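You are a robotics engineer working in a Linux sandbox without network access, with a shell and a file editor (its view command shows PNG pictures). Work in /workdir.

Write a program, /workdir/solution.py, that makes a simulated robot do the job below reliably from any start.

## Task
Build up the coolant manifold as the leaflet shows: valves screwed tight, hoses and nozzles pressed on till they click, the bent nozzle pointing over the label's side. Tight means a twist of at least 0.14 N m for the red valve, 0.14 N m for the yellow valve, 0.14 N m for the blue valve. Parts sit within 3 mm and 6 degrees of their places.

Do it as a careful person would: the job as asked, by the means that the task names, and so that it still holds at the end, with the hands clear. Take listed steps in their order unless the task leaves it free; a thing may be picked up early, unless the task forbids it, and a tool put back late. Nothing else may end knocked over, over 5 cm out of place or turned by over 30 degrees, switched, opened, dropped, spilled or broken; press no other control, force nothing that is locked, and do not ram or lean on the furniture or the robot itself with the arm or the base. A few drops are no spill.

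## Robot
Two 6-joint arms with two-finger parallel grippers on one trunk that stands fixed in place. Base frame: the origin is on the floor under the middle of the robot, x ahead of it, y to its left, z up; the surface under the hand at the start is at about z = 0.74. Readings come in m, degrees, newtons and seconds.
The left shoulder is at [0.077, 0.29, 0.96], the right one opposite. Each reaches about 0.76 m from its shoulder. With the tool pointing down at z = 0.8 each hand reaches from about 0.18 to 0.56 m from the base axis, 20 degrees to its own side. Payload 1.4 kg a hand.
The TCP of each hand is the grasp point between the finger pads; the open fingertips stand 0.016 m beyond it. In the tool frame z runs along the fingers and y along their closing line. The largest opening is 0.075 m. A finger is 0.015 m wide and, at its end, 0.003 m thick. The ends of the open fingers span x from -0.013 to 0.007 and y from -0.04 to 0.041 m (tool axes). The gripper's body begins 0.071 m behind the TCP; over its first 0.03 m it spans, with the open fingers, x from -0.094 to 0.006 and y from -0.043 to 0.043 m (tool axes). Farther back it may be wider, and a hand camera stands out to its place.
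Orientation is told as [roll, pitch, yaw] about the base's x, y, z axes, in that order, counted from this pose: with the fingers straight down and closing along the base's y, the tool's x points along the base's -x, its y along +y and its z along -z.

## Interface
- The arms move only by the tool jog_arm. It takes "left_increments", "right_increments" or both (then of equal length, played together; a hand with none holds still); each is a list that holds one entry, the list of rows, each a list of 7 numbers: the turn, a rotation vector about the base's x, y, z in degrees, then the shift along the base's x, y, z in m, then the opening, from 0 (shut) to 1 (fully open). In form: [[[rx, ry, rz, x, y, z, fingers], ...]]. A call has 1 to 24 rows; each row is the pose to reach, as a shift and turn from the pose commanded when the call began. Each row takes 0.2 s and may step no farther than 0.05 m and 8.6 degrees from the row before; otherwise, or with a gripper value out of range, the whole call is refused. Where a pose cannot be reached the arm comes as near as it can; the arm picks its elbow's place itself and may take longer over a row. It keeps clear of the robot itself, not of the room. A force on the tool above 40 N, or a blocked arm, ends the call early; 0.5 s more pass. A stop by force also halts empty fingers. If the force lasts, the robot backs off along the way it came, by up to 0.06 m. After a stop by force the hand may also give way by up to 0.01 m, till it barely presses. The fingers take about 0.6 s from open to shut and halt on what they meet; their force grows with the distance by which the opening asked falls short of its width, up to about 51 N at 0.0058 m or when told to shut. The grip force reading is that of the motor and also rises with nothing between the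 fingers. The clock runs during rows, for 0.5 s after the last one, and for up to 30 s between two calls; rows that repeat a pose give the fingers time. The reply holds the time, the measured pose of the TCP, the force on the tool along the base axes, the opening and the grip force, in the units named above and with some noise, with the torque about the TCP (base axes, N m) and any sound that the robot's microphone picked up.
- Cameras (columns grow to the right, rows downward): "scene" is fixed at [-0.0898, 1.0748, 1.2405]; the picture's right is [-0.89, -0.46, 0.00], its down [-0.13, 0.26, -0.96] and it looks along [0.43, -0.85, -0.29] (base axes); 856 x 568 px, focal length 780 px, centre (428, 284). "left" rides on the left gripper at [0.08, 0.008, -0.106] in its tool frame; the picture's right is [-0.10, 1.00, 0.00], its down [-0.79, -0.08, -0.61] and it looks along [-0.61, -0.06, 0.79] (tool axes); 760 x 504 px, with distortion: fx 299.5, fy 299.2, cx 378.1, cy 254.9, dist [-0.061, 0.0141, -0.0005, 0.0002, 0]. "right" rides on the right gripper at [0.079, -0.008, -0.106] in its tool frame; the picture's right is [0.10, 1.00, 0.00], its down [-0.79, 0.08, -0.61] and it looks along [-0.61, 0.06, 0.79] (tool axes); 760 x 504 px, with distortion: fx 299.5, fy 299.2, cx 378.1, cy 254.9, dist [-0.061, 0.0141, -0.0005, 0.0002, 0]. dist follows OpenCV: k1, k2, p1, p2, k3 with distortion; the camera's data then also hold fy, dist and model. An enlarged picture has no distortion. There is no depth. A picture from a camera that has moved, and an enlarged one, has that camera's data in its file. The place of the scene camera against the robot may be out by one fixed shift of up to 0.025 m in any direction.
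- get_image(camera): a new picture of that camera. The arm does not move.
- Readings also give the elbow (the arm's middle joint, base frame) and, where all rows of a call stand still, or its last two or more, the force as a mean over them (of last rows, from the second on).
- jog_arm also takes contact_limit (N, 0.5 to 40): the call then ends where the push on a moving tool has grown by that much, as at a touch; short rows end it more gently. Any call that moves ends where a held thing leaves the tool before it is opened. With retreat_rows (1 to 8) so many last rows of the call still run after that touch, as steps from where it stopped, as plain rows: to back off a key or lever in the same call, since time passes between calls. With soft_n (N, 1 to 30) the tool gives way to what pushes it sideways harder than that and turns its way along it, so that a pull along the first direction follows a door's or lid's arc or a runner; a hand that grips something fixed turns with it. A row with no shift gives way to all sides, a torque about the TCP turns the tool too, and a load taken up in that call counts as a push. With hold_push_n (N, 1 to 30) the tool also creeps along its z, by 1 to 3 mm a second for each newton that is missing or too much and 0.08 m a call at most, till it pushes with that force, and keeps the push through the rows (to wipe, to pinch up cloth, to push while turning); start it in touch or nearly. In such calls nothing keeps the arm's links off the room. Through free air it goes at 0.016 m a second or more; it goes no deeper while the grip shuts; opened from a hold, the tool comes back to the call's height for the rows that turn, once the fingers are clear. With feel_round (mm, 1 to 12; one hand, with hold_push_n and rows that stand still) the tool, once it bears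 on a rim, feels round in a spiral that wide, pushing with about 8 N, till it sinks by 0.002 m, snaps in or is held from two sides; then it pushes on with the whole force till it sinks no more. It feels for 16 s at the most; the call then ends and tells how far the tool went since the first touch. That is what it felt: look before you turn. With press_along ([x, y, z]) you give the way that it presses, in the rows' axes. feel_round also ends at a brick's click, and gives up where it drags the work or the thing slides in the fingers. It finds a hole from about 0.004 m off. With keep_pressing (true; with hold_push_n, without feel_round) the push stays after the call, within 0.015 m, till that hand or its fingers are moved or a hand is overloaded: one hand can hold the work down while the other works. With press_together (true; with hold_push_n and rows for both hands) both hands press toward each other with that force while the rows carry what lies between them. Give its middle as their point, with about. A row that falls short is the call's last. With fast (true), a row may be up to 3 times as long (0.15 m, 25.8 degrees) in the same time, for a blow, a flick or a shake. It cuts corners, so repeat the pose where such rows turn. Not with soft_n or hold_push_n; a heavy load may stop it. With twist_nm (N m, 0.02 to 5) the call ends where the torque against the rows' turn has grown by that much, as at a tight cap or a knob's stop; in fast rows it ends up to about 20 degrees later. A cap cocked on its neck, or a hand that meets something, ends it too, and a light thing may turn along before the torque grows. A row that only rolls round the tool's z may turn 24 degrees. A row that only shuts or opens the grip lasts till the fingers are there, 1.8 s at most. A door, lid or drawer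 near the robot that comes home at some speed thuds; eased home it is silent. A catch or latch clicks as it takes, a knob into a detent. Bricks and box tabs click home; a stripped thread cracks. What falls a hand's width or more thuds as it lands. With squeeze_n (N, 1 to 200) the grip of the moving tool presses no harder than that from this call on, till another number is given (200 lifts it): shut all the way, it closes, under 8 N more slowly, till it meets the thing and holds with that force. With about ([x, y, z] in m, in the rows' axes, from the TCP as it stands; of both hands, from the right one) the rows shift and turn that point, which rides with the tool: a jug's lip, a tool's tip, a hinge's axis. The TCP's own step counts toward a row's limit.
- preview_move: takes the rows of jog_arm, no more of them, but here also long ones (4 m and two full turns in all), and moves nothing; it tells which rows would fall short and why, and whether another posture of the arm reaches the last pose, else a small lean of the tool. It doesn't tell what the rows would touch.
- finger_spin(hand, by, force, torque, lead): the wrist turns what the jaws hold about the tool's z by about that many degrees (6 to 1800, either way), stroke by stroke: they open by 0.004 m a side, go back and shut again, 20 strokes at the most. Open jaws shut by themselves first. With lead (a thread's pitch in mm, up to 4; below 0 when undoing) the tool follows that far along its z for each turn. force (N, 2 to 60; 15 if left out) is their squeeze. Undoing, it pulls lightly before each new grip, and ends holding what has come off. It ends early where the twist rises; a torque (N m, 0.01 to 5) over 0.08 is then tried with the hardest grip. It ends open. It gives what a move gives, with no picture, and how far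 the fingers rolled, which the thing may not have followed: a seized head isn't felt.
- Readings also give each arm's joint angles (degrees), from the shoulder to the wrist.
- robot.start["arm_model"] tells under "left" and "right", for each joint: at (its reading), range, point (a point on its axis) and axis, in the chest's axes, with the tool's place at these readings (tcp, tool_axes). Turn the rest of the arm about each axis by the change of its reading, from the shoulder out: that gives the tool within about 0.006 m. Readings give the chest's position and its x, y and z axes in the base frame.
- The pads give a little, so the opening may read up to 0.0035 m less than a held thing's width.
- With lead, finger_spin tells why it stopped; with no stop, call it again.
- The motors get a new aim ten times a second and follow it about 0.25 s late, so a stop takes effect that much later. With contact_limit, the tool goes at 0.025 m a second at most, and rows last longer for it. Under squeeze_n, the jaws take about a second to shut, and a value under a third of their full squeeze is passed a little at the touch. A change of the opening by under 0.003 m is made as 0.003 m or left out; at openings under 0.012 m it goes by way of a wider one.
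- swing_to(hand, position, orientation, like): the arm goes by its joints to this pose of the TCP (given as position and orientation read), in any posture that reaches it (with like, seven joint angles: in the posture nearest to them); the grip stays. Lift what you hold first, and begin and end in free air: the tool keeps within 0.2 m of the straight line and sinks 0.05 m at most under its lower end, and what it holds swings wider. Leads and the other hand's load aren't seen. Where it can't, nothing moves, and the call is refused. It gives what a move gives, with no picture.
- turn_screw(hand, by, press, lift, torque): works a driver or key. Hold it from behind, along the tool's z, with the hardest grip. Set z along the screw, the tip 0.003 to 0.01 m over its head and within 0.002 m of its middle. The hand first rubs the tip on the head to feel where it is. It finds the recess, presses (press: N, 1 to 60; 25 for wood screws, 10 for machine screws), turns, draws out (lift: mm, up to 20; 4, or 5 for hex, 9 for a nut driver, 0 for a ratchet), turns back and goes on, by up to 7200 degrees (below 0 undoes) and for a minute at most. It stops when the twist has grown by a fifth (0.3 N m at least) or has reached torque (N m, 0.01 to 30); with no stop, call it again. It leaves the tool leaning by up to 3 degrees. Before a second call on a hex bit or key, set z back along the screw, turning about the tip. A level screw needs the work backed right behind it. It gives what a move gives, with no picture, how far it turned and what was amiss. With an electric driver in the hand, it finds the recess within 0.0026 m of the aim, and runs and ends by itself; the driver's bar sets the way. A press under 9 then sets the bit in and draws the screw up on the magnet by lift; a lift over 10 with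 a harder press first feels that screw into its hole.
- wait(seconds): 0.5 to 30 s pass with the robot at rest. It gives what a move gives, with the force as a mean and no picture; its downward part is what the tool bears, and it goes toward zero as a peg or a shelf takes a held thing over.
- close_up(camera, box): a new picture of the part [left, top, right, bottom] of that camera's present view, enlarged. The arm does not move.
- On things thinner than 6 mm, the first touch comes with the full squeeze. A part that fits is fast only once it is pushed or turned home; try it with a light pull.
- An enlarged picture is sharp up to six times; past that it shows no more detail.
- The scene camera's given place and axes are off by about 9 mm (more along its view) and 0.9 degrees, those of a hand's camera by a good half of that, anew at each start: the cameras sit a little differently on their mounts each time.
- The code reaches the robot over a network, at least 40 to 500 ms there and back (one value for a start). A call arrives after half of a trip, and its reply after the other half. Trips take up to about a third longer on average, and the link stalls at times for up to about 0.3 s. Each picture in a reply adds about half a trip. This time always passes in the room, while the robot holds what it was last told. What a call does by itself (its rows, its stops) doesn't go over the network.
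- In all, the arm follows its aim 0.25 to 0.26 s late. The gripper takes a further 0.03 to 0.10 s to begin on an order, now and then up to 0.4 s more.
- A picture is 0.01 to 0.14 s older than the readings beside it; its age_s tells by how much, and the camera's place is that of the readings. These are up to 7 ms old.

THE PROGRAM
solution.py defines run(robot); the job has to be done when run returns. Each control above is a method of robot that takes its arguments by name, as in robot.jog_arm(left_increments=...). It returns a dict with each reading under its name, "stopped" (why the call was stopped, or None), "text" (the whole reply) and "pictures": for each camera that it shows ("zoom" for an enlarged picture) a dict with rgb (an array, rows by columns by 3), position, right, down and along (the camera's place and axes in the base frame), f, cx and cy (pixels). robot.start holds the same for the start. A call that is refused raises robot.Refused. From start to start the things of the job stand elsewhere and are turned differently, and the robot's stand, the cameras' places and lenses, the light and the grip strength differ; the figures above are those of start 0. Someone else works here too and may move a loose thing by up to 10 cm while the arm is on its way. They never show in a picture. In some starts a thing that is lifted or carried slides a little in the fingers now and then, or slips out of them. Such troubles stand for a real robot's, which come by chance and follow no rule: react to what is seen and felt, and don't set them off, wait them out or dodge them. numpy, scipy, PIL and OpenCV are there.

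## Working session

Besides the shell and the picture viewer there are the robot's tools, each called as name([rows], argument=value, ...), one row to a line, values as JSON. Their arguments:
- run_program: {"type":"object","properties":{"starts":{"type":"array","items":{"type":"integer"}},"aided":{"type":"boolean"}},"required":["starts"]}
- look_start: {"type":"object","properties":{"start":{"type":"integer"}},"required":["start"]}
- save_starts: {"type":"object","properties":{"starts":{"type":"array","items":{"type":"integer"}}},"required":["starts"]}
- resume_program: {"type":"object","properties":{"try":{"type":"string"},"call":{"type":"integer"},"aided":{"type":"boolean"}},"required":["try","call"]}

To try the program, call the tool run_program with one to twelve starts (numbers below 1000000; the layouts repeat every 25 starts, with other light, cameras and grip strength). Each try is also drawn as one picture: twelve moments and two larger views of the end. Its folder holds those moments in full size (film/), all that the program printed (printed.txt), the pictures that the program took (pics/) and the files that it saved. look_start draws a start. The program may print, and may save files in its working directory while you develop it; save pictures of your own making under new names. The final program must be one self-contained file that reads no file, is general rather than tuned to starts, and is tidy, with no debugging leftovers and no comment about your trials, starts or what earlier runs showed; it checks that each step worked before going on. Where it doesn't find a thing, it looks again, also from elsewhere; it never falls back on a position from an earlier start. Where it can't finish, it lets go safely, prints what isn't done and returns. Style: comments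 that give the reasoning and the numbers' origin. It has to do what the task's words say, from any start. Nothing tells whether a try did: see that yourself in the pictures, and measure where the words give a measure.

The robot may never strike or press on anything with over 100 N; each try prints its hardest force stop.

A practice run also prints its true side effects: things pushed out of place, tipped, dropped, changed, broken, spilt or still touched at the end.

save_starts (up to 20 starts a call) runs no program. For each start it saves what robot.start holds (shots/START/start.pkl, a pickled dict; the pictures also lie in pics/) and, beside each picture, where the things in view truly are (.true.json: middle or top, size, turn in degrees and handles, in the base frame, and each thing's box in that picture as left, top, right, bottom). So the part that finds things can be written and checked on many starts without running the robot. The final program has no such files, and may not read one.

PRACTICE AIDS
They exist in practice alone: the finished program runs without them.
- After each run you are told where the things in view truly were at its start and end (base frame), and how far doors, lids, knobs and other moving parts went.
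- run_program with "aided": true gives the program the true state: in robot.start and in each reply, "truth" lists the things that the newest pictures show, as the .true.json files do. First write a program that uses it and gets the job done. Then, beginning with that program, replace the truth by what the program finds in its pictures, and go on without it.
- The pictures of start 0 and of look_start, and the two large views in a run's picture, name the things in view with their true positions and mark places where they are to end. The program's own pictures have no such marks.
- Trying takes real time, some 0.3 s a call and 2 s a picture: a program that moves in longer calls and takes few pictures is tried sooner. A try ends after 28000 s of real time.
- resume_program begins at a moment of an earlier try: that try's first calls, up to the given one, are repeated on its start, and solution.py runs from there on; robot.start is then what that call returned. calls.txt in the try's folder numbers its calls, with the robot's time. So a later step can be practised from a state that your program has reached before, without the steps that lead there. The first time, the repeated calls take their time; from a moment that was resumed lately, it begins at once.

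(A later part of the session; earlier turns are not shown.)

run_program(starts=[1502,1505,1507,1511,1513,1518])

```text
start 1502: the program ran to its end; ended at 1306 s after 612 calls; force stops 0; side effects: none; picture: runs/083_start1502/film.png
truly, at the start (base frame, m): red valve middle [0.33, 0.248, 0.753], turned 64.0 degrees; long jointed hose middle [0.644, -0.34, 0.798], turned -63.0 degrees; jet nozzle middle [0.451, -0.064, 0.748], turned 175.0 degrees; yellow valve middle [0.446, 0.356, 0.753], turned -123.0 degrees; short jointed hose middle [0.454, -0.282, 0.751], turned 132.0 degrees; fan nozzle middle [0.476, -0.393, 0.749], turned -67.0 degrees; blue valve middle [0.467, 0.045, 0.753], turned -65.0 degrees; medium jointed hose middle [0.656, -0.103, 0.751], turned 66.0 degrees; bent nozzle middle [0.451, 0.141, 0.749], turned -104.0 degrees; valve block middle [0.52, 0.28, 0.748], turned -90.0 degrees; leaflet middle [0.721, 0.229, 0.873], turned -84.0 degrees; hose board middle [0.617, -0.286, 0.751], turned -63.0 degrees; scrap tray middle [0.51, 0.51, 0.754], turned -90.0 degrees
truly, at the end (base frame, m): red valve middle [0.53, 0.095, 0.804], turned 130.0 degrees; jet nozzle middle [0.53, 0.095, 0.924], turned -149.0 degrees; yellow valve middle [0.53, 0.02, 0.804], turned 160.0 degrees; short jointed hose middle [0.53, 0.02, 0.852], turned -152.0 degrees; fan nozzle middle [0.53, 0.02, 0.891], turned 91.0 degrees; blue valve middle [0.53, -0.055, 0.804], turned 137.0 degrees; medium jointed hose middle [0.53, -0.055, 0.86], turned -1.0 degrees; bent nozzle middle [0.525, -0.055, 0.905], turned -90.0 degrees; scrap tray middle [0.51, 0.51, 0.754], turned -90.0 degrees; cone head middle [0.49, 0.67, 0.784], turned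 -90.0 degrees; valve block middle [0.52, 0.28, 0.748], turned -90.0 degrees; hose board middle [0.614, -0.286, 0.751], turned -64.0 degrees
All nine parts are fitted and checked.

start 1505: the program ran to its end; ended at 1388 s after 712 calls; force stops 0; side effects: none; picture: runs/083_start1505/film.png
truly, at the start (base frame, m): red valve middle [0.386, 0.048, 0.753], turned 46.0 degrees; long jointed hose middle [0.6, -0.399, 0.798], turned -86.0 degrees; jet nozzle middle [0.555, -0.189, 0.748], turned -36.0 degrees; yellow valve middle [0.381, 0.184, 0.753], turned 40.0 degrees; short jointed hose middle [0.493, -0.278, 0.751], turned 45.0 degrees; fan nozzle middle [0.7, -0.328, 0.749], turned 162.0 degrees; blue valve middle [0.384, -0.068, 0.753], turned 169.0 degrees; medium jointed hose middle [0.558, -0.461, 0.751], turned 9.0 degrees; bent nozzle middle [0.595, -0.103, 0.749], turned 169.0 degrees; valve block middle [0.47, 0.18, 0.748], turned -90.0 degrees; hose board middle [0.596, -0.339, 0.751], turned -86.0 degrees
truly, at the end (base frame, m): red valve middle [0.48, -0.005, 0.804], turned 116.0 degrees; long jointed hose middle [0.48, -0.005, 0.868], turned -98.0 degrees; jet nozzle middle [0.48, -0.005, 0.924], turned -145.0 degrees; yellow valve middle [0.48, -0.08, 0.804], turned -174.0 degrees; fan nozzle middle [0.48, -0.08, 0.891], turned -90.0 degrees; blue valve middle [0.48, -0.155, 0.804], turned 145.0 degrees; medium jointed hose middle [0.48, -0.155, 0.86], turned -150.0 degrees; bent nozzle middle [0.475, -0.155, 0.905], turned -90.0 degrees; scrap tray middle [0.46, 0.41, 0.754], turned -90.0 degrees; hose board middle [0.594, -0.339, 0.751], turned -87.0 degrees; valve block middle [0.47, 0.18, 0.748],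 turned -90.0 degrees
Trying again: the fan nozzle is harder to take than it seemed.
Trying again: the bent nozzle sits oddly in the fingers.
All nine parts are fitted and checked.

start 1507: the program ran to its end; ended at 1238 s after 668 calls; force stops 0; side effects: none; picture: runs/083_start1507/film.png
truly, at the start (base frame, m): red valve middle [0.568, 0.348, 0.753], turned -77.0 degrees; long jointed hose middle [0.612, -0.334, 0.798], turned -103.0 degrees; jet nozzle middle [0.577, 0.049, 0.748], turned -10.0 degrees; yellow valve middle [0.392, 0.02, 0.753], turned 118.0 degrees; short jointed hose middle [0.401, -0.033, 0.751], turned -48.0 degrees; fan nozzle middle [0.447, -0.226, 0.749], turned 90.0 degrees; blue valve middle [0.472, 0.12, 0.753], turned 25.0 degrees; medium jointed hose middle [0.434, -0.446, 0.751], turned -7.0 degrees; bent nozzle middle [0.372, -0.328, 0.749], turned 33.0 degrees; valve block middle [0.47, 0.23, 0.748], turned -90.0 degrees; scrap tray middle [0.46, 0.46, 0.754], turned -90.0 degrees; hose board middle [0.626, -0.275, 0.751], turned -103.0 degrees
truly, at the end (base frame, m): red valve middle [0.48, 0.045, 0.804], turned 83.0 degrees; long jointed hose middle [0.48, 0.045, 0.868], turned -53.0 degrees; jet nozzle middle [0.48, 0.045, 0.924], turned 164.0 degrees; yellow valve middle [0.48, -0.03, 0.804], turned 177.0 degrees; short jointed hose middle [0.48, -0.03, 0.852], turned -152.0 degrees; fan nozzle middle [0.48, -0.03, 0.891], turned 91.0 degrees; blue valve middle [0.48, -0.105, 0.804], turned -145.0 degrees; medium jointed hose middle [0.48, -0.105, 0.86], turned -31.0 degrees; bent nozzle middle [0.475, -0.105, 0.905], turned -90.0 degrees; scrap tray middle [0.46, 0.46, 0.754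], turned -90.0 degrees; cone head middle [0.44, 0.62, 0.784], turned -90.0 degrees; valve block middle [0.47, 0.23, 0.748], turned -90.0 degrees; rusty bearing middle [0.54, 0.63, 0.746], turned -90.0 degrees
Trying again: the red valve is not in the fingers.
Trying again: the medium hose is not where it was.
All nine parts are fitted and checked.

start 1511: the program ran to its end; ended at 1533 s after 717 calls; force stops 1, the hardest at 40 N; side effects: none; picture: runs/083_start1511/film.png
truly, at the start (base frame, m): red valve middle [0.402, 0.259, 0.753], turned 76.0 degrees; long jointed hose middle [0.56, -0.505, 0.798], turned -58.0 degrees; jet nozzle middle [0.42, -0.053, 0.748], turned 58.0 degrees; yellow valve middle [0.559, 0.09, 0.753], turned -78.0 degrees; short jointed hose middle [0.364, -0.287, 0.751], turned 119.0 degrees; fan nozzle middle [0.276, -0.499, 0.749], turned 144.0 degrees; blue valve middle [0.62, 0.157, 0.753], turned 64.0 degrees; medium jointed hose middle [0.557, -0.264, 0.751], turned 159.0 degrees; bent nozzle middle [0.363, -0.192, 0.749], turned 76.0 degrees; valve block middle [0.47, 0.13, 0.748], turned -90.0 degrees; scrap tray middle [0.46, 0.36, 0.754], turned -90.0 degrees
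truly, at the end (base frame, m): red valve middle [0.48, -0.055, 0.804], turned 106.0 degrees; long jointed hose middle [0.48, -0.055, 0.868], turned 14.0 degrees; jet nozzle middle [0.48, -0.055, 0.924], turned -119.0 degrees; yellow valve middle [0.48, -0.13, 0.804], turned 155.0 degrees; short jointed hose middle [0.48, -0.13, 0.852], turned -173.0 degrees; fan nozzle middle [0.48, -0.13, 0.891], turned 91.0 degrees; blue valve middle [0.48, -0.205, 0.804], turned -88.0 degrees; medium jointed hose middle [0.48, -0.205, 0.86], turned -144.0 degrees; bent nozzle middle [0.475, -0.205, 0.905], turned -90.0 degrees; cone head middle [0.44, 0.52, 0.784], turned -90.0 degrees; scrap tray middle [0.46, 0.36, 0.754], turned -90.0 degrees; hose board middle [0.527, -0.454, 0.751], turned -58.0 degrees; rusty bearing middle [0.54, 0.53, 0.746], turned -90.0 degrees
Trying again: the blue valve is not in the fingers.
Trying again: the blue valve is not in the fingers.
Trying again: the medium hose is not in the fingers.
Trying again: the bent nozzle is not in the fingers.
All nine parts are fitted and checked.

start 1513: the program ran to its end; ended at 1763 s after 726 calls; force stops 0; side effects: none; picture: runs/083_start1513/film.png
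truly, at the start (base frame, m): red valve middle [0.498, 0.047, 0.756], turned 116.0 degrees; long jointed hose middle [0.59, -0.408, 0.798], turned -83.0 degrees; jet nozzle middle [0.447, -0.204, 0.748], turned 117.0 degrees; yellow valve middle [0.44, -0.051, 0.753], turned 138.0 degrees; short jointed hose middle [0.521, -0.132, 0.751], turned 73.0 degrees; fan nozzle middle [0.7, -0.369, 0.749], turned -167.0 degrees; blue valve middle [0.629, 0.172, 0.753], turned 51.0 degrees; medium jointed hose middle [0.737, -0.327, 0.751], turned 59.0 degrees; bent nozzle middle [0.479, -0.312, 0.749], turned -176.0 degrees; valve block middle [0.47, 0.18, 0.748], turned -90.0 degrees; hose board middle [0.582, -0.348, 0.751], turned -83.0 degrees
truly, at the end (base frame, m): red valve middle [0.48, -0.005, 0.804], turned 151.0 degrees; long jointed hose middle [0.48, -0.005, 0.868], turned 6.0 degrees; jet nozzle middle [0.48, -0.005, 0.924], turned -153.0 degrees; yellow valve middle [0.48, -0.08, 0.804], turned -122.0 degrees; short jointed hose middle [0.48, -0.08, 0.852], turned -169.0 degrees; fan nozzle middle [0.48, -0.08, 0.891], turned 91.0 degrees; blue valve middle [0.48, -0.155, 0.804], turned 139.0 degrees; medium jointed hose middle [0.48, -0.155, 0.86], turned -86.0 degrees; bent nozzle middle [0.475, -0.155, 0.905], turned -90.0 degrees; scrap tray middle [0.46, 0.41, 0.754], turned -90.0 degrees; hose board middle [0.582, -0.348, 0.751], turned -83.0 degrees; valve block middle [0.47, 0.18, 0.748], turned -90.0 degrees
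Trying again: the fingers do not get down to the short hose.
Trying again: the fingers do not get down to the short hose.
Trying again: the bent nozzle sits oddly in the fingers.
All nine parts are fitted and checked.

start 1518: the program ran to its end; ended at 1281 s after 631 calls; force stops 0; side effects: none; picture: runs/083_start1518/film.png
truly, at the start (base frame, m): red valve middle [0.574, 0.155, 0.753], turned -60.0 degrees; long jointed hose middle [0.585, -0.261, 0.798], turned -94.0 degrees; jet nozzle middle [0.573, -0.346, 0.748], turned -118.0 degrees; yellow valve middle [0.613, 0.347, 0.757], turned 25.0 degrees; short jointed hose middle [0.56, 0.094, 0.751], turned -22.0 degrees; fan nozzle middle [0.394, -0.037, 0.749], turned 50.0 degrees; blue valve middle [0.37, 0.173, 0.753], turned 25.0 degrees; medium jointed hose middle [0.478, -0.334, 0.751], turned 171.0 degrees; bent nozzle middle [0.604, 0.01, 0.749], turned -89.0 degrees; hose board middle [0.59, -0.201, 0.751], turned -94.0 degrees; valve block middle [0.561, 0.319, 0.748], turned -96.0 degrees
truly, at the end (base frame, m): red valve middle [0.48, 0.145, 0.804], turned -141.0 degrees; long jointed hose middle [0.48, 0.145, 0.868], turned -46.0 degrees; jet nozzle middle [0.48, 0.145, 0.924], turned -143.0 degrees; yellow valve middle [0.48, 0.07, 0.804], turned 37.0 degrees; short jointed hose middle [0.48, 0.07, 0.852], turned 149.0 degrees; fan nozzle middle [0.48, 0.07, 0.891], turned 89.0 degrees; blue valve middle [0.48, -0.005, 0.804], turned 170.0 degrees; medium jointed hose middle [0.48, -0.005, 0.86], turned -122.0 degrees; bent nozzle middle [0.474, -0.005, 0.905], turned -89.0 degrees; scrap tray middle [0.46, 0.56, 0.754], turned -90.0 degrees; cone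 head middle [0.44, 0.72, 0.784], turned -90.0 degrees; valve block middle [0.561, 0.319, 0.748], turned -96.0 degrees; rusty bearing middle [0.54, 0.73, 0.746], turned -90.0 degrees
All nine parts are fitted and checked.
```

View /workdir/runs/083_start1502/film.png

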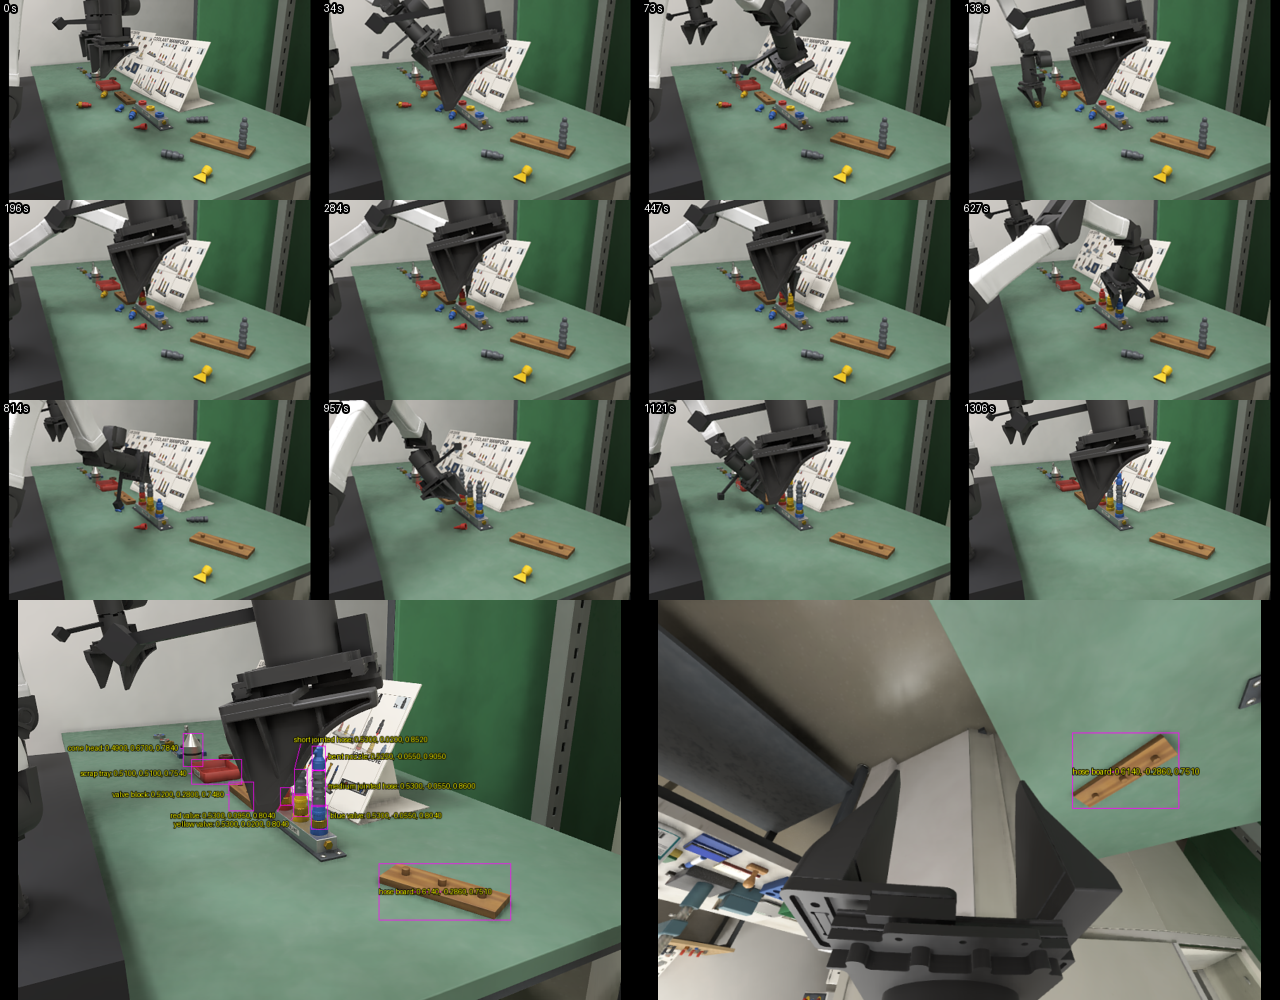

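View /workdir/runs/083_start1505/film.png

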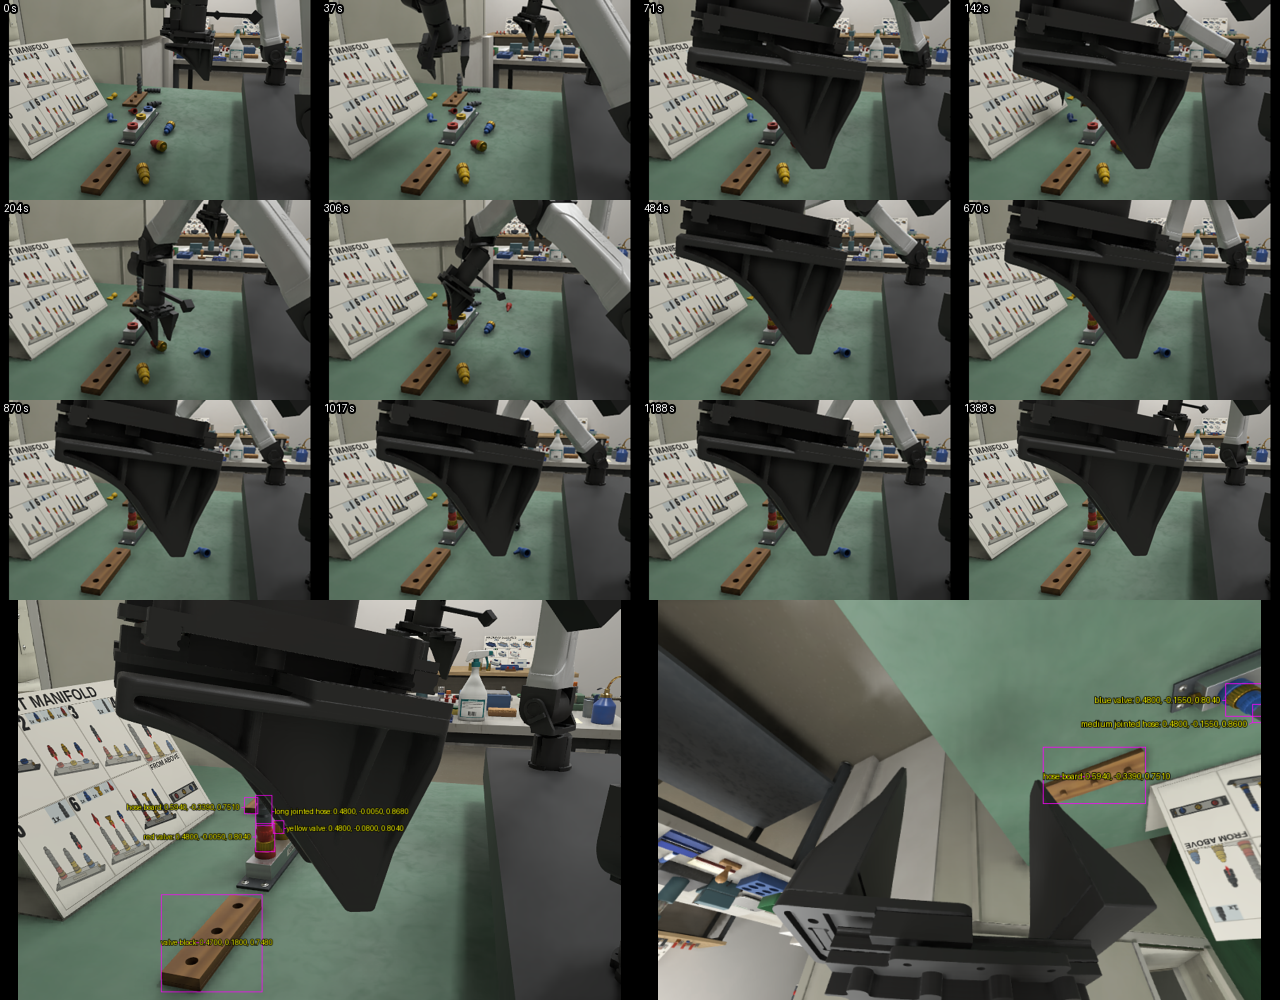

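```bash
cd /workdir/runs; ls 083_start1511; for s in 1502 1505 1507 1511 1513 1518; do echo == $s; cat 083_start$s/printed.txt; done; head -5 083_start1511/calls.txt; grep -n -i -E "force|stop" 083_start1511/calls.txt | head -20
```

```text
calls.txt
film
film.png
pics
printed.txt
solution.py
== 1502
All nine parts are fitted and checked.
== 1505
Trying again: the fan nozzle is harder to take than it seemed.
Trying again: the bent nozzle sits oddly in the fingers.
All nine parts are fitted and checked.
== 1507
Trying again: the red valve is not in the fingers.
Trying again: the medium hose is not where it was.
All nine parts are fitted and checked.
== 1511
Trying again: the blue valve is not in the fingers.
Trying again: the blue valve is not in the fingers.
Trying again: the medium hose is not in the fingers.
Trying again: the bent nozzle is not in the fingers.
All nine parts are fitted and checked.
== 1513
Trying again: the fingers do not get down to the short hose.
Trying again: the fingers do not get down to the short hose.
Trying again: the bent nozzle sits oddly in the fingers.
All nine parts are fitted and checked.
== 1518
All nine parts are fitted and checked.
1 0.9 s swing_to
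2 3.8 s jog_arm
3 4.9 s swing_to
4 7.4 s jog_arm
5 9.7 s jog_arm
```

```bash
cd /workdir/runs; for d in 082_start1410 083_start1502 083_start1505; do ls $d/pics | grep png | tail -5 | tr '\n' ' '; echo; done; grep -n "def final_check\|def check_all\|def inspect\|All nine" /workdir/solution.py; sed -n '/^def run/,$p' /workdir/solution.py | head -80
```

```text
717_zoom.png 726_zoom.png 731_zoom.png 735_zoom.png 738_zoom.png 
647_zoom.png 655_zoom.png 658_zoom.png 663_zoom.png 667_zoom.png 
755_zoom.png 757_zoom.png 761_zoom.png 764_zoom.png 767_zoom.png 
2718:    def inspect(self, kind):
2771:        print('Not done: the %s.' % ', the '.join(undone) if undone else 'All nine parts are fitted and checked.')
def run(robot):
    job = Job(robot)
    try:
        job.survey()
        job.build()
    except Exception as trouble:  # Whatever has gone wrong, the hands still have to let go and get clear.
        print('The work ends early: %s.' % trouble)
    job.wind_up()
```

```bash
cd /workdir/runs; sed -n 2640,2781p /workdir/solution.py; python3 - <<'E'
import glob,os
from PIL import Image,ImageDraw
ds=['082_start1410','082_start1414','082_start1417','082_start1421']+['083_start%d'%s for s in (1502,1505,1507,1511,1513,1518)]
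W,H=300,300
sheet=Image.new('RGB',(W*6,H*5))
for i,d in enumerate(ds):
    fs=sorted(glob.glob(d+'/pics/*_zoom.png'))[-3:]
    for j,f in enumerate(fs):
        im=Image.open(f).convert('RGB'); im.thumbnail((W,H))
        ImageDraw.Draw(im).text((3,3),d[-4:]+' '+os.path.basename(f)[:3],fill=(255,255,0))
        sheet.paste(im,((i%2*3+j)*W,i//2*H))
sheet.save('/tmp/ends.png')
E
```

```text
        choice, drag = plan_any(self.world, self.arms, kind), plan_drag(self.world, self.arms, kind)
        far = min(norm((self.last_seen[kind] - shoulder)[:2]) for shoulder in SHOULDER.values()) > 0.63
        limit = np.clip(drag.cost + 5, RISKY - 2, RISKY + 5 if far else np.inf) - 5 * self.missed[kind] if drag else np.inf
        if drag and (not choice or choice.cost > limit):
            self.drag(kind)
        else:
            self.lay_aside(self.pick(kind, plan_any, limit))

    def make_room(self, kind, place):
        """Move the loose part that lies nearest to this place, other than this kind; 0.16 m is the length of the hand."""
        distances = {other: norm(apply(T, other.middle) - place) for other, T in self.world.loose.items()}
        for other in sorted(distances, key=distances.get):
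            if other is not kind and distances[other] < 0.16 and plan_any(self.world, self.arms, other):
                return self.move_aside(other)
        raise Trouble('no hand can get at the %s' % kind.name)

    def seat_blocked(self, kind):
        """Whether no hand has room at this part's seat, at any lean at which the part can be taken off the bench."""
        costs = [lean_costs(self.world, arm, kind, HOLDS[kind.family][0] / 1000) for arm in self.arms]
        return np.isinf(np.array(costs)[:, LEANS > kind.tilt - 40]).all()

    def pick_early(self):
        """Fetch, while that is still easy, one part that the parts fitted before it would put out of reach."""
        waiting = [kind for kind in KINDS if kind not in self.world.built]
        for n, kind in enumerate(waiting):
            if n and kind in self.world.loose:
                later = self.world.supposing(built={other: seat_of(other) for other in waiting[:n]})
                now, then = plan_any(self.world, self.arms, kind), plan_any(later, self.arms, kind)
                if now and (not then or then.cost > now.cost + 3):
                    self.move_aside(kind)
                    return True
        return False

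    def advance(self, kind, tries):
        """One step toward having this part fast, from wherever it is now."""
        world = self.world
        for arm in self.arms:
            if arm.load:
                return self.lay_aside(arm)
        for other in KINDS:
            if other in self.lost and (other is kind or not self.vain[other]):
                return self.search(other)
        if kind in world.placed:
            return self.screw(kind) if kind.family == 'valve' else self.press_from_above(kind)
        if tries < 4 and kind in COLUMNS[0]:
            for _ in range(4):
                if not self.pick_early():
                    break
        # A risky grasp for fitting is taken only once laying the part down has not helped.
        direct, limit = plan_direct(world, self.arms, kind), RISKY + 12 * self.laid[kind] - 5 * self.missed[kind]
        if direct and direct.cost < limit:
            self.put(self.pick(kind, plan_direct, limit))
        elif not (plan_any(world, self.arms, kind) or plan_drag(world, self.arms, kind)):
            self.make_room(kind, self.last_seen[kind])
        elif self.seat_blocked(kind):
            self.make_room(kind, apply(world.manifold, seat_of(kind)[:3, 3]) - [0.08, 0, 0])
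        else:
            self.move_aside(kind)

    def fit_part(self, kind):
        """Work on a part till it is done. A step that could not even begin may rest on a false reading of where the part
        is, so it is sought anew. The third such step ends the work, as does the third search in vain or the third blocked
        way."""
        idle, blocked = 0, len(self.world.blocked)
        for tries in range(TRIES):
            if kind in self.world.built or max(idle, self.vain[kind], len(self.world.blocked) - blocked) >= 3:
                break
            clock = self.latest['time']
            try:
                self.advance(kind, tries)
            except Trouble as trouble:
                print('Trying again: %s.' % trouble)
                if self.latest['time'] == clock:
                    idle += 1
                    self.lost.add(kind)
        if kind not in self.world.built:
            raise Trouble('the %s could not be fitted' % kind.name)

    def inspect(self, kind):
        """A last look at a nozzle, with the fingertips 45 mm over it. If a later step has moved it, it no longer counts as
        done; as this is a second measurement of a part that has passed, it is given more of the tolerance."""
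        tools = self.world.manifold @ seat_of(kind) @ grasp(np.arange(-40, 41, 20.0), 20.0, 0.05, 0.06)
        arm = max(self.arms, key=lambda arm: arm.ik(tools)[1].max() + 10 * (arm is self.nearest_arm(kind)))
        arm.opening = 1.0
        self.travel(arm, tools[arm.ik(tools)[1].argmax()], hold=3)
        self.world.placed[kind] = self.world.built.pop(kind)
        self.gauge(arm, kind, self.world.manifold)
        self.approve(arm, kind, 0.003, 4.2)

    def build(self):
        """The leaflet's order: valves, hoses, nozzles. A nozzle in its place vouches for all that is under it. Mending one
        may brush its neighbour, so the last looks go round till all three have passed in a row."""
        for kind in KINDS:
            self.fit_part(kind)
        passed = 0
        for kind in 4 * NOZZLES:
            try:
                self.inspect(kind)
            except Trouble as trouble:
                print('At the last look: %s.' % trouble)
            passed = passed + 1 if kind in self.world.built else 1
            self.fit_part(kind)
            if passed == len(NOZZLES):
                break

    def free_hand(self, arm):
        """Lay a held part down; where no place is found, lower it as far as there is room and let go of it there. Fingers
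        that stand round a part on its seat are opened and taken off it."""
        if arm.load:
            try:
                return self.lay_aside(arm)
            except Trouble as trouble:
                print('While laying a part down: %s.' % trouble)
        if arm.load:
            tools = shifted(arm.tool, np.outer(np.arange(0, 0.5, 0.004), -UP))
            room = self.world.clearance(arm, tools, np.vstack([hand_balls(arm.gap), balls_of(arm.load, arm.hold)]))
            arm.line(tools[max(0, (room > 0).argmin() - 1)], hold=1)
        elif not any(norm(arm.tool[:3, 3] - self.last_seen[kind]) < 0.05 for kind in self.world.placed):
            return
        arm.load = None
        arm.grip(TOP_GAP, rows=2)
        self.withdraw(arm)

    def wind_up(self):
        """However far the work has got: leave the hands empty and clear of it, and say what is not done."""
        for step, arm in itertools.product((self.free_hand, self.park), self.arms):
            try:
                step(arm)
            except Trouble as trouble:
                print('While taking the %s hand away: %s.' % (arm.hand, trouble))
        undone = [kind.name for kind in KINDS if kind not in self.world.built]
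        print('Not done: the %s.' % ', the '.join(undone) if undone else 'All nine parts are fitted and checked.')


def run(robot):
    job = Job(robot)
    try:
        job.survey()
        job.build()
    except Exception as trouble:  # Whatever has gone wrong, the hands still have to let go and get clear.
        print('The work ends early: %s.' % trouble)
    job.wind_up()
```

View /tmp/ends.png

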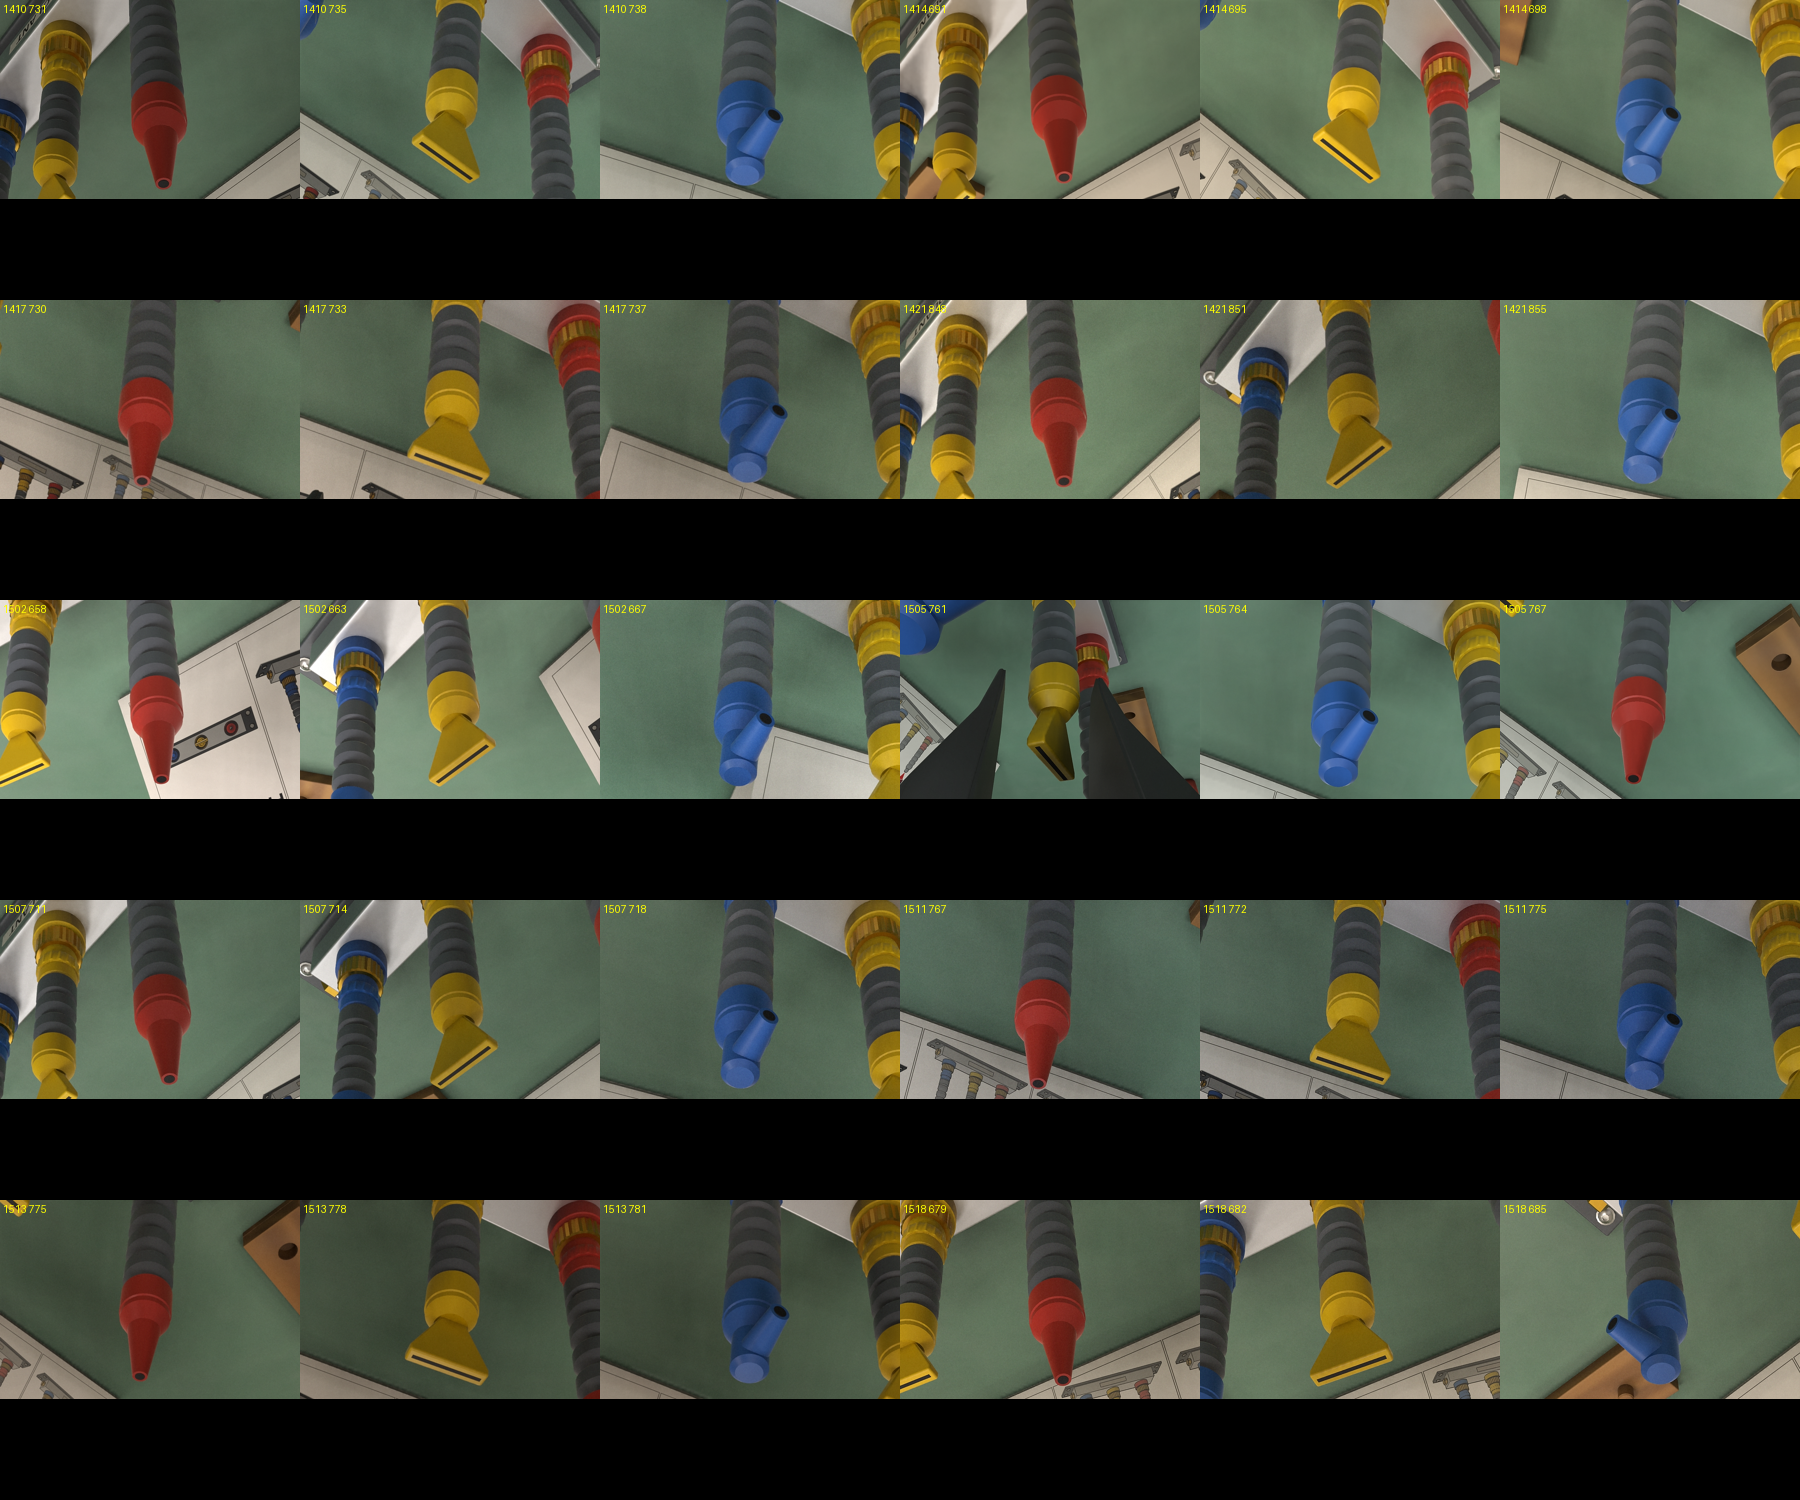

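View /workdir/runs/082_start1408/film.png

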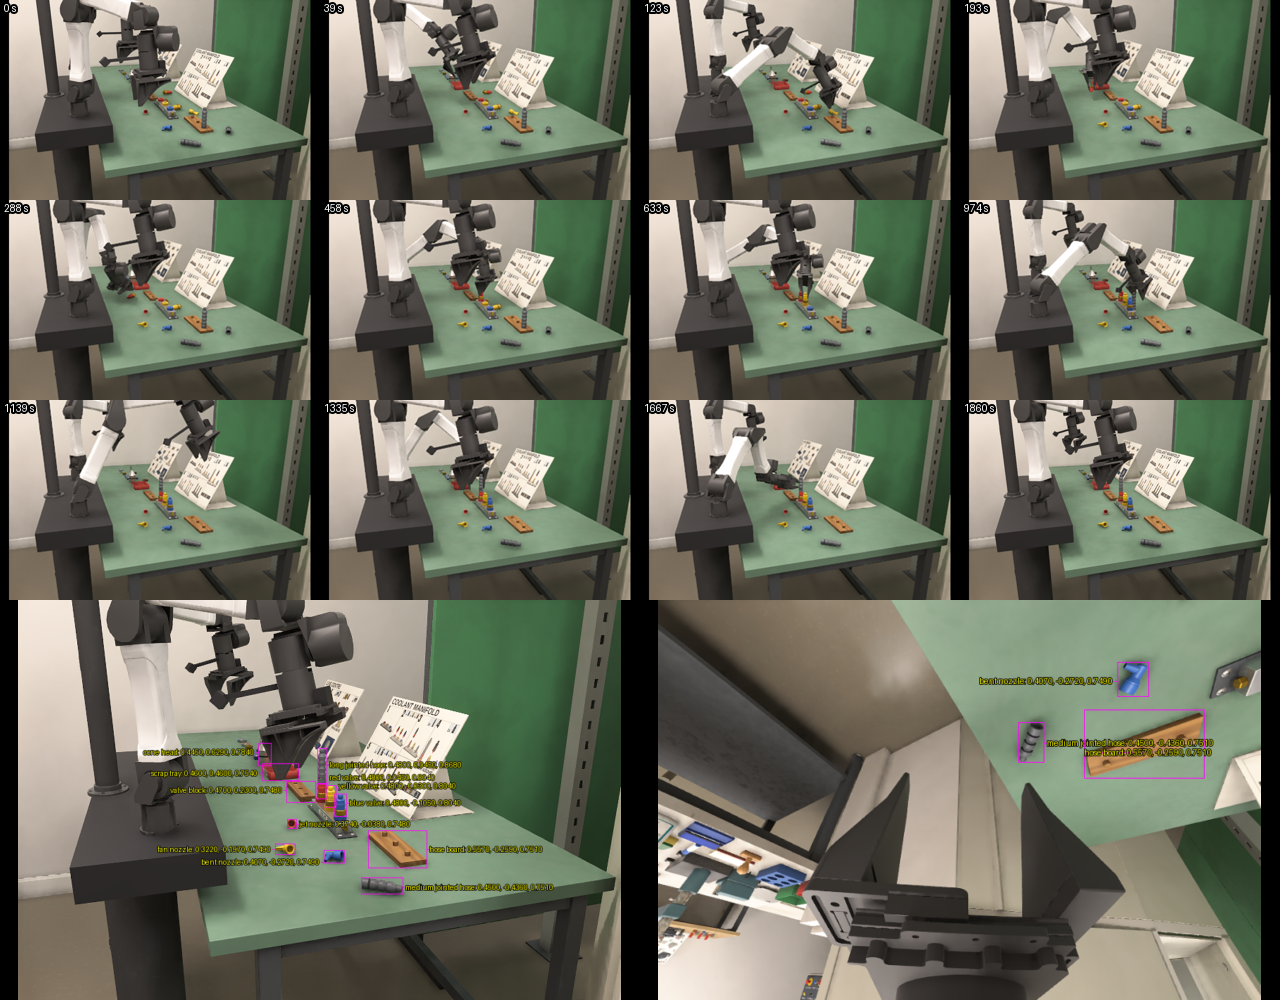

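```bash
cd /workdir/runs; for s in 1401 1403 1404 1408 1410 1414 1417 1421; do echo == $s; cat 082_start$s/printed.txt; done; for d in 082_start* 083_start*; do cmp -s $d/solution.py /workdir/solution.py && echo -n "same " || echo -n "DIFF "; done; echo; grep -n "not in the fingers" /workdir/solution.py; grep -n -i "0\.14\|TIGHT" /workdir/solution.py | head
```

```text
== 1401
All nine parts are fitted and checked.
== 1403
All nine parts are fitted and checked.
== 1404
All nine parts are fitted and checked.
== 1408
Trying again: the red valve is not in the fingers.
Trying again: the red valve is not in the fingers.
Trying again: the long hose is not in the fingers.
Trying again: the long hose is not where it was.
Trying again: the long hose is not where it was.
Trying again: the long hose lies otherwise than it seemed to.
Trying again: the short hose is not in the fingers.
Trying again: the short hose is not where it was.
Trying again: the short hose is not where it was.
Trying again: the short hose is not where it was.
Trying again: no hand can get at the short hose.
Trying again: the short hose is not where it was.
Trying again: the fingers missed the short hose.
Trying again: the short hose is not where it was.
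Trying again: the short hose is not where it was.
Trying again: the short hose is not in the fingers.
Trying again: the short hose is not where it was.
Trying again: no hand can get at the short hose.
Trying again: the short hose is not where it was.
Trying again: the short hose is not where it was.
Trying again: the short hose is not where it was.
The work ends early: the short hose could not be fitted.
Not done: the short hose, the medium hose, the jet nozzle, the fan nozzle, the bent nozzle.
== 1410
All nine parts are fitted and checked.
== 1414
All nine parts are fitted and checked.
== 1417
All nine parts are fitted and checked.
== 1421
Trying again: the yellow valve is not in the fingers.
Trying again: the blue valve is not in the fingers.
Trying again: the bent nozzle is not in the fingers.
Trying again: the bent nozzle sits oddly in the fingers.
All nine parts are fitted and checked.
same same same same same same same same same same same same same same 
1987:            self.lose(kind, 'is not in the fingers')
1617:        other costs. The fingers get 14 mm of play round the part or, in a tight place, 8 mm."""
2292:# A valve counts as tight at this twist (N m) over the arm's own friction: the task's 0.14, and 0.06 for the reading's
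2294:TIGHT = 0.2
2542:            """One stroke, pressing 1.5 mm down so that the thread takes; whether it ended tight. Slipping fingers walk off
2551:                high, options = high + 1 if twist > TIGHT else 0, {}
2558:        # What the open hand meets is the joints' friction. The squeeze (N) goes up only if the valve won't come tight.
2561:            tight = any(stroke(free, squeeze) for _ in range(2 + int(height() / PITCH * 360 / (first - last))))
2564:            if tight and height() < 0.0015:
2569:        raise Trouble('the %s does not come tight' % kind.name)
```

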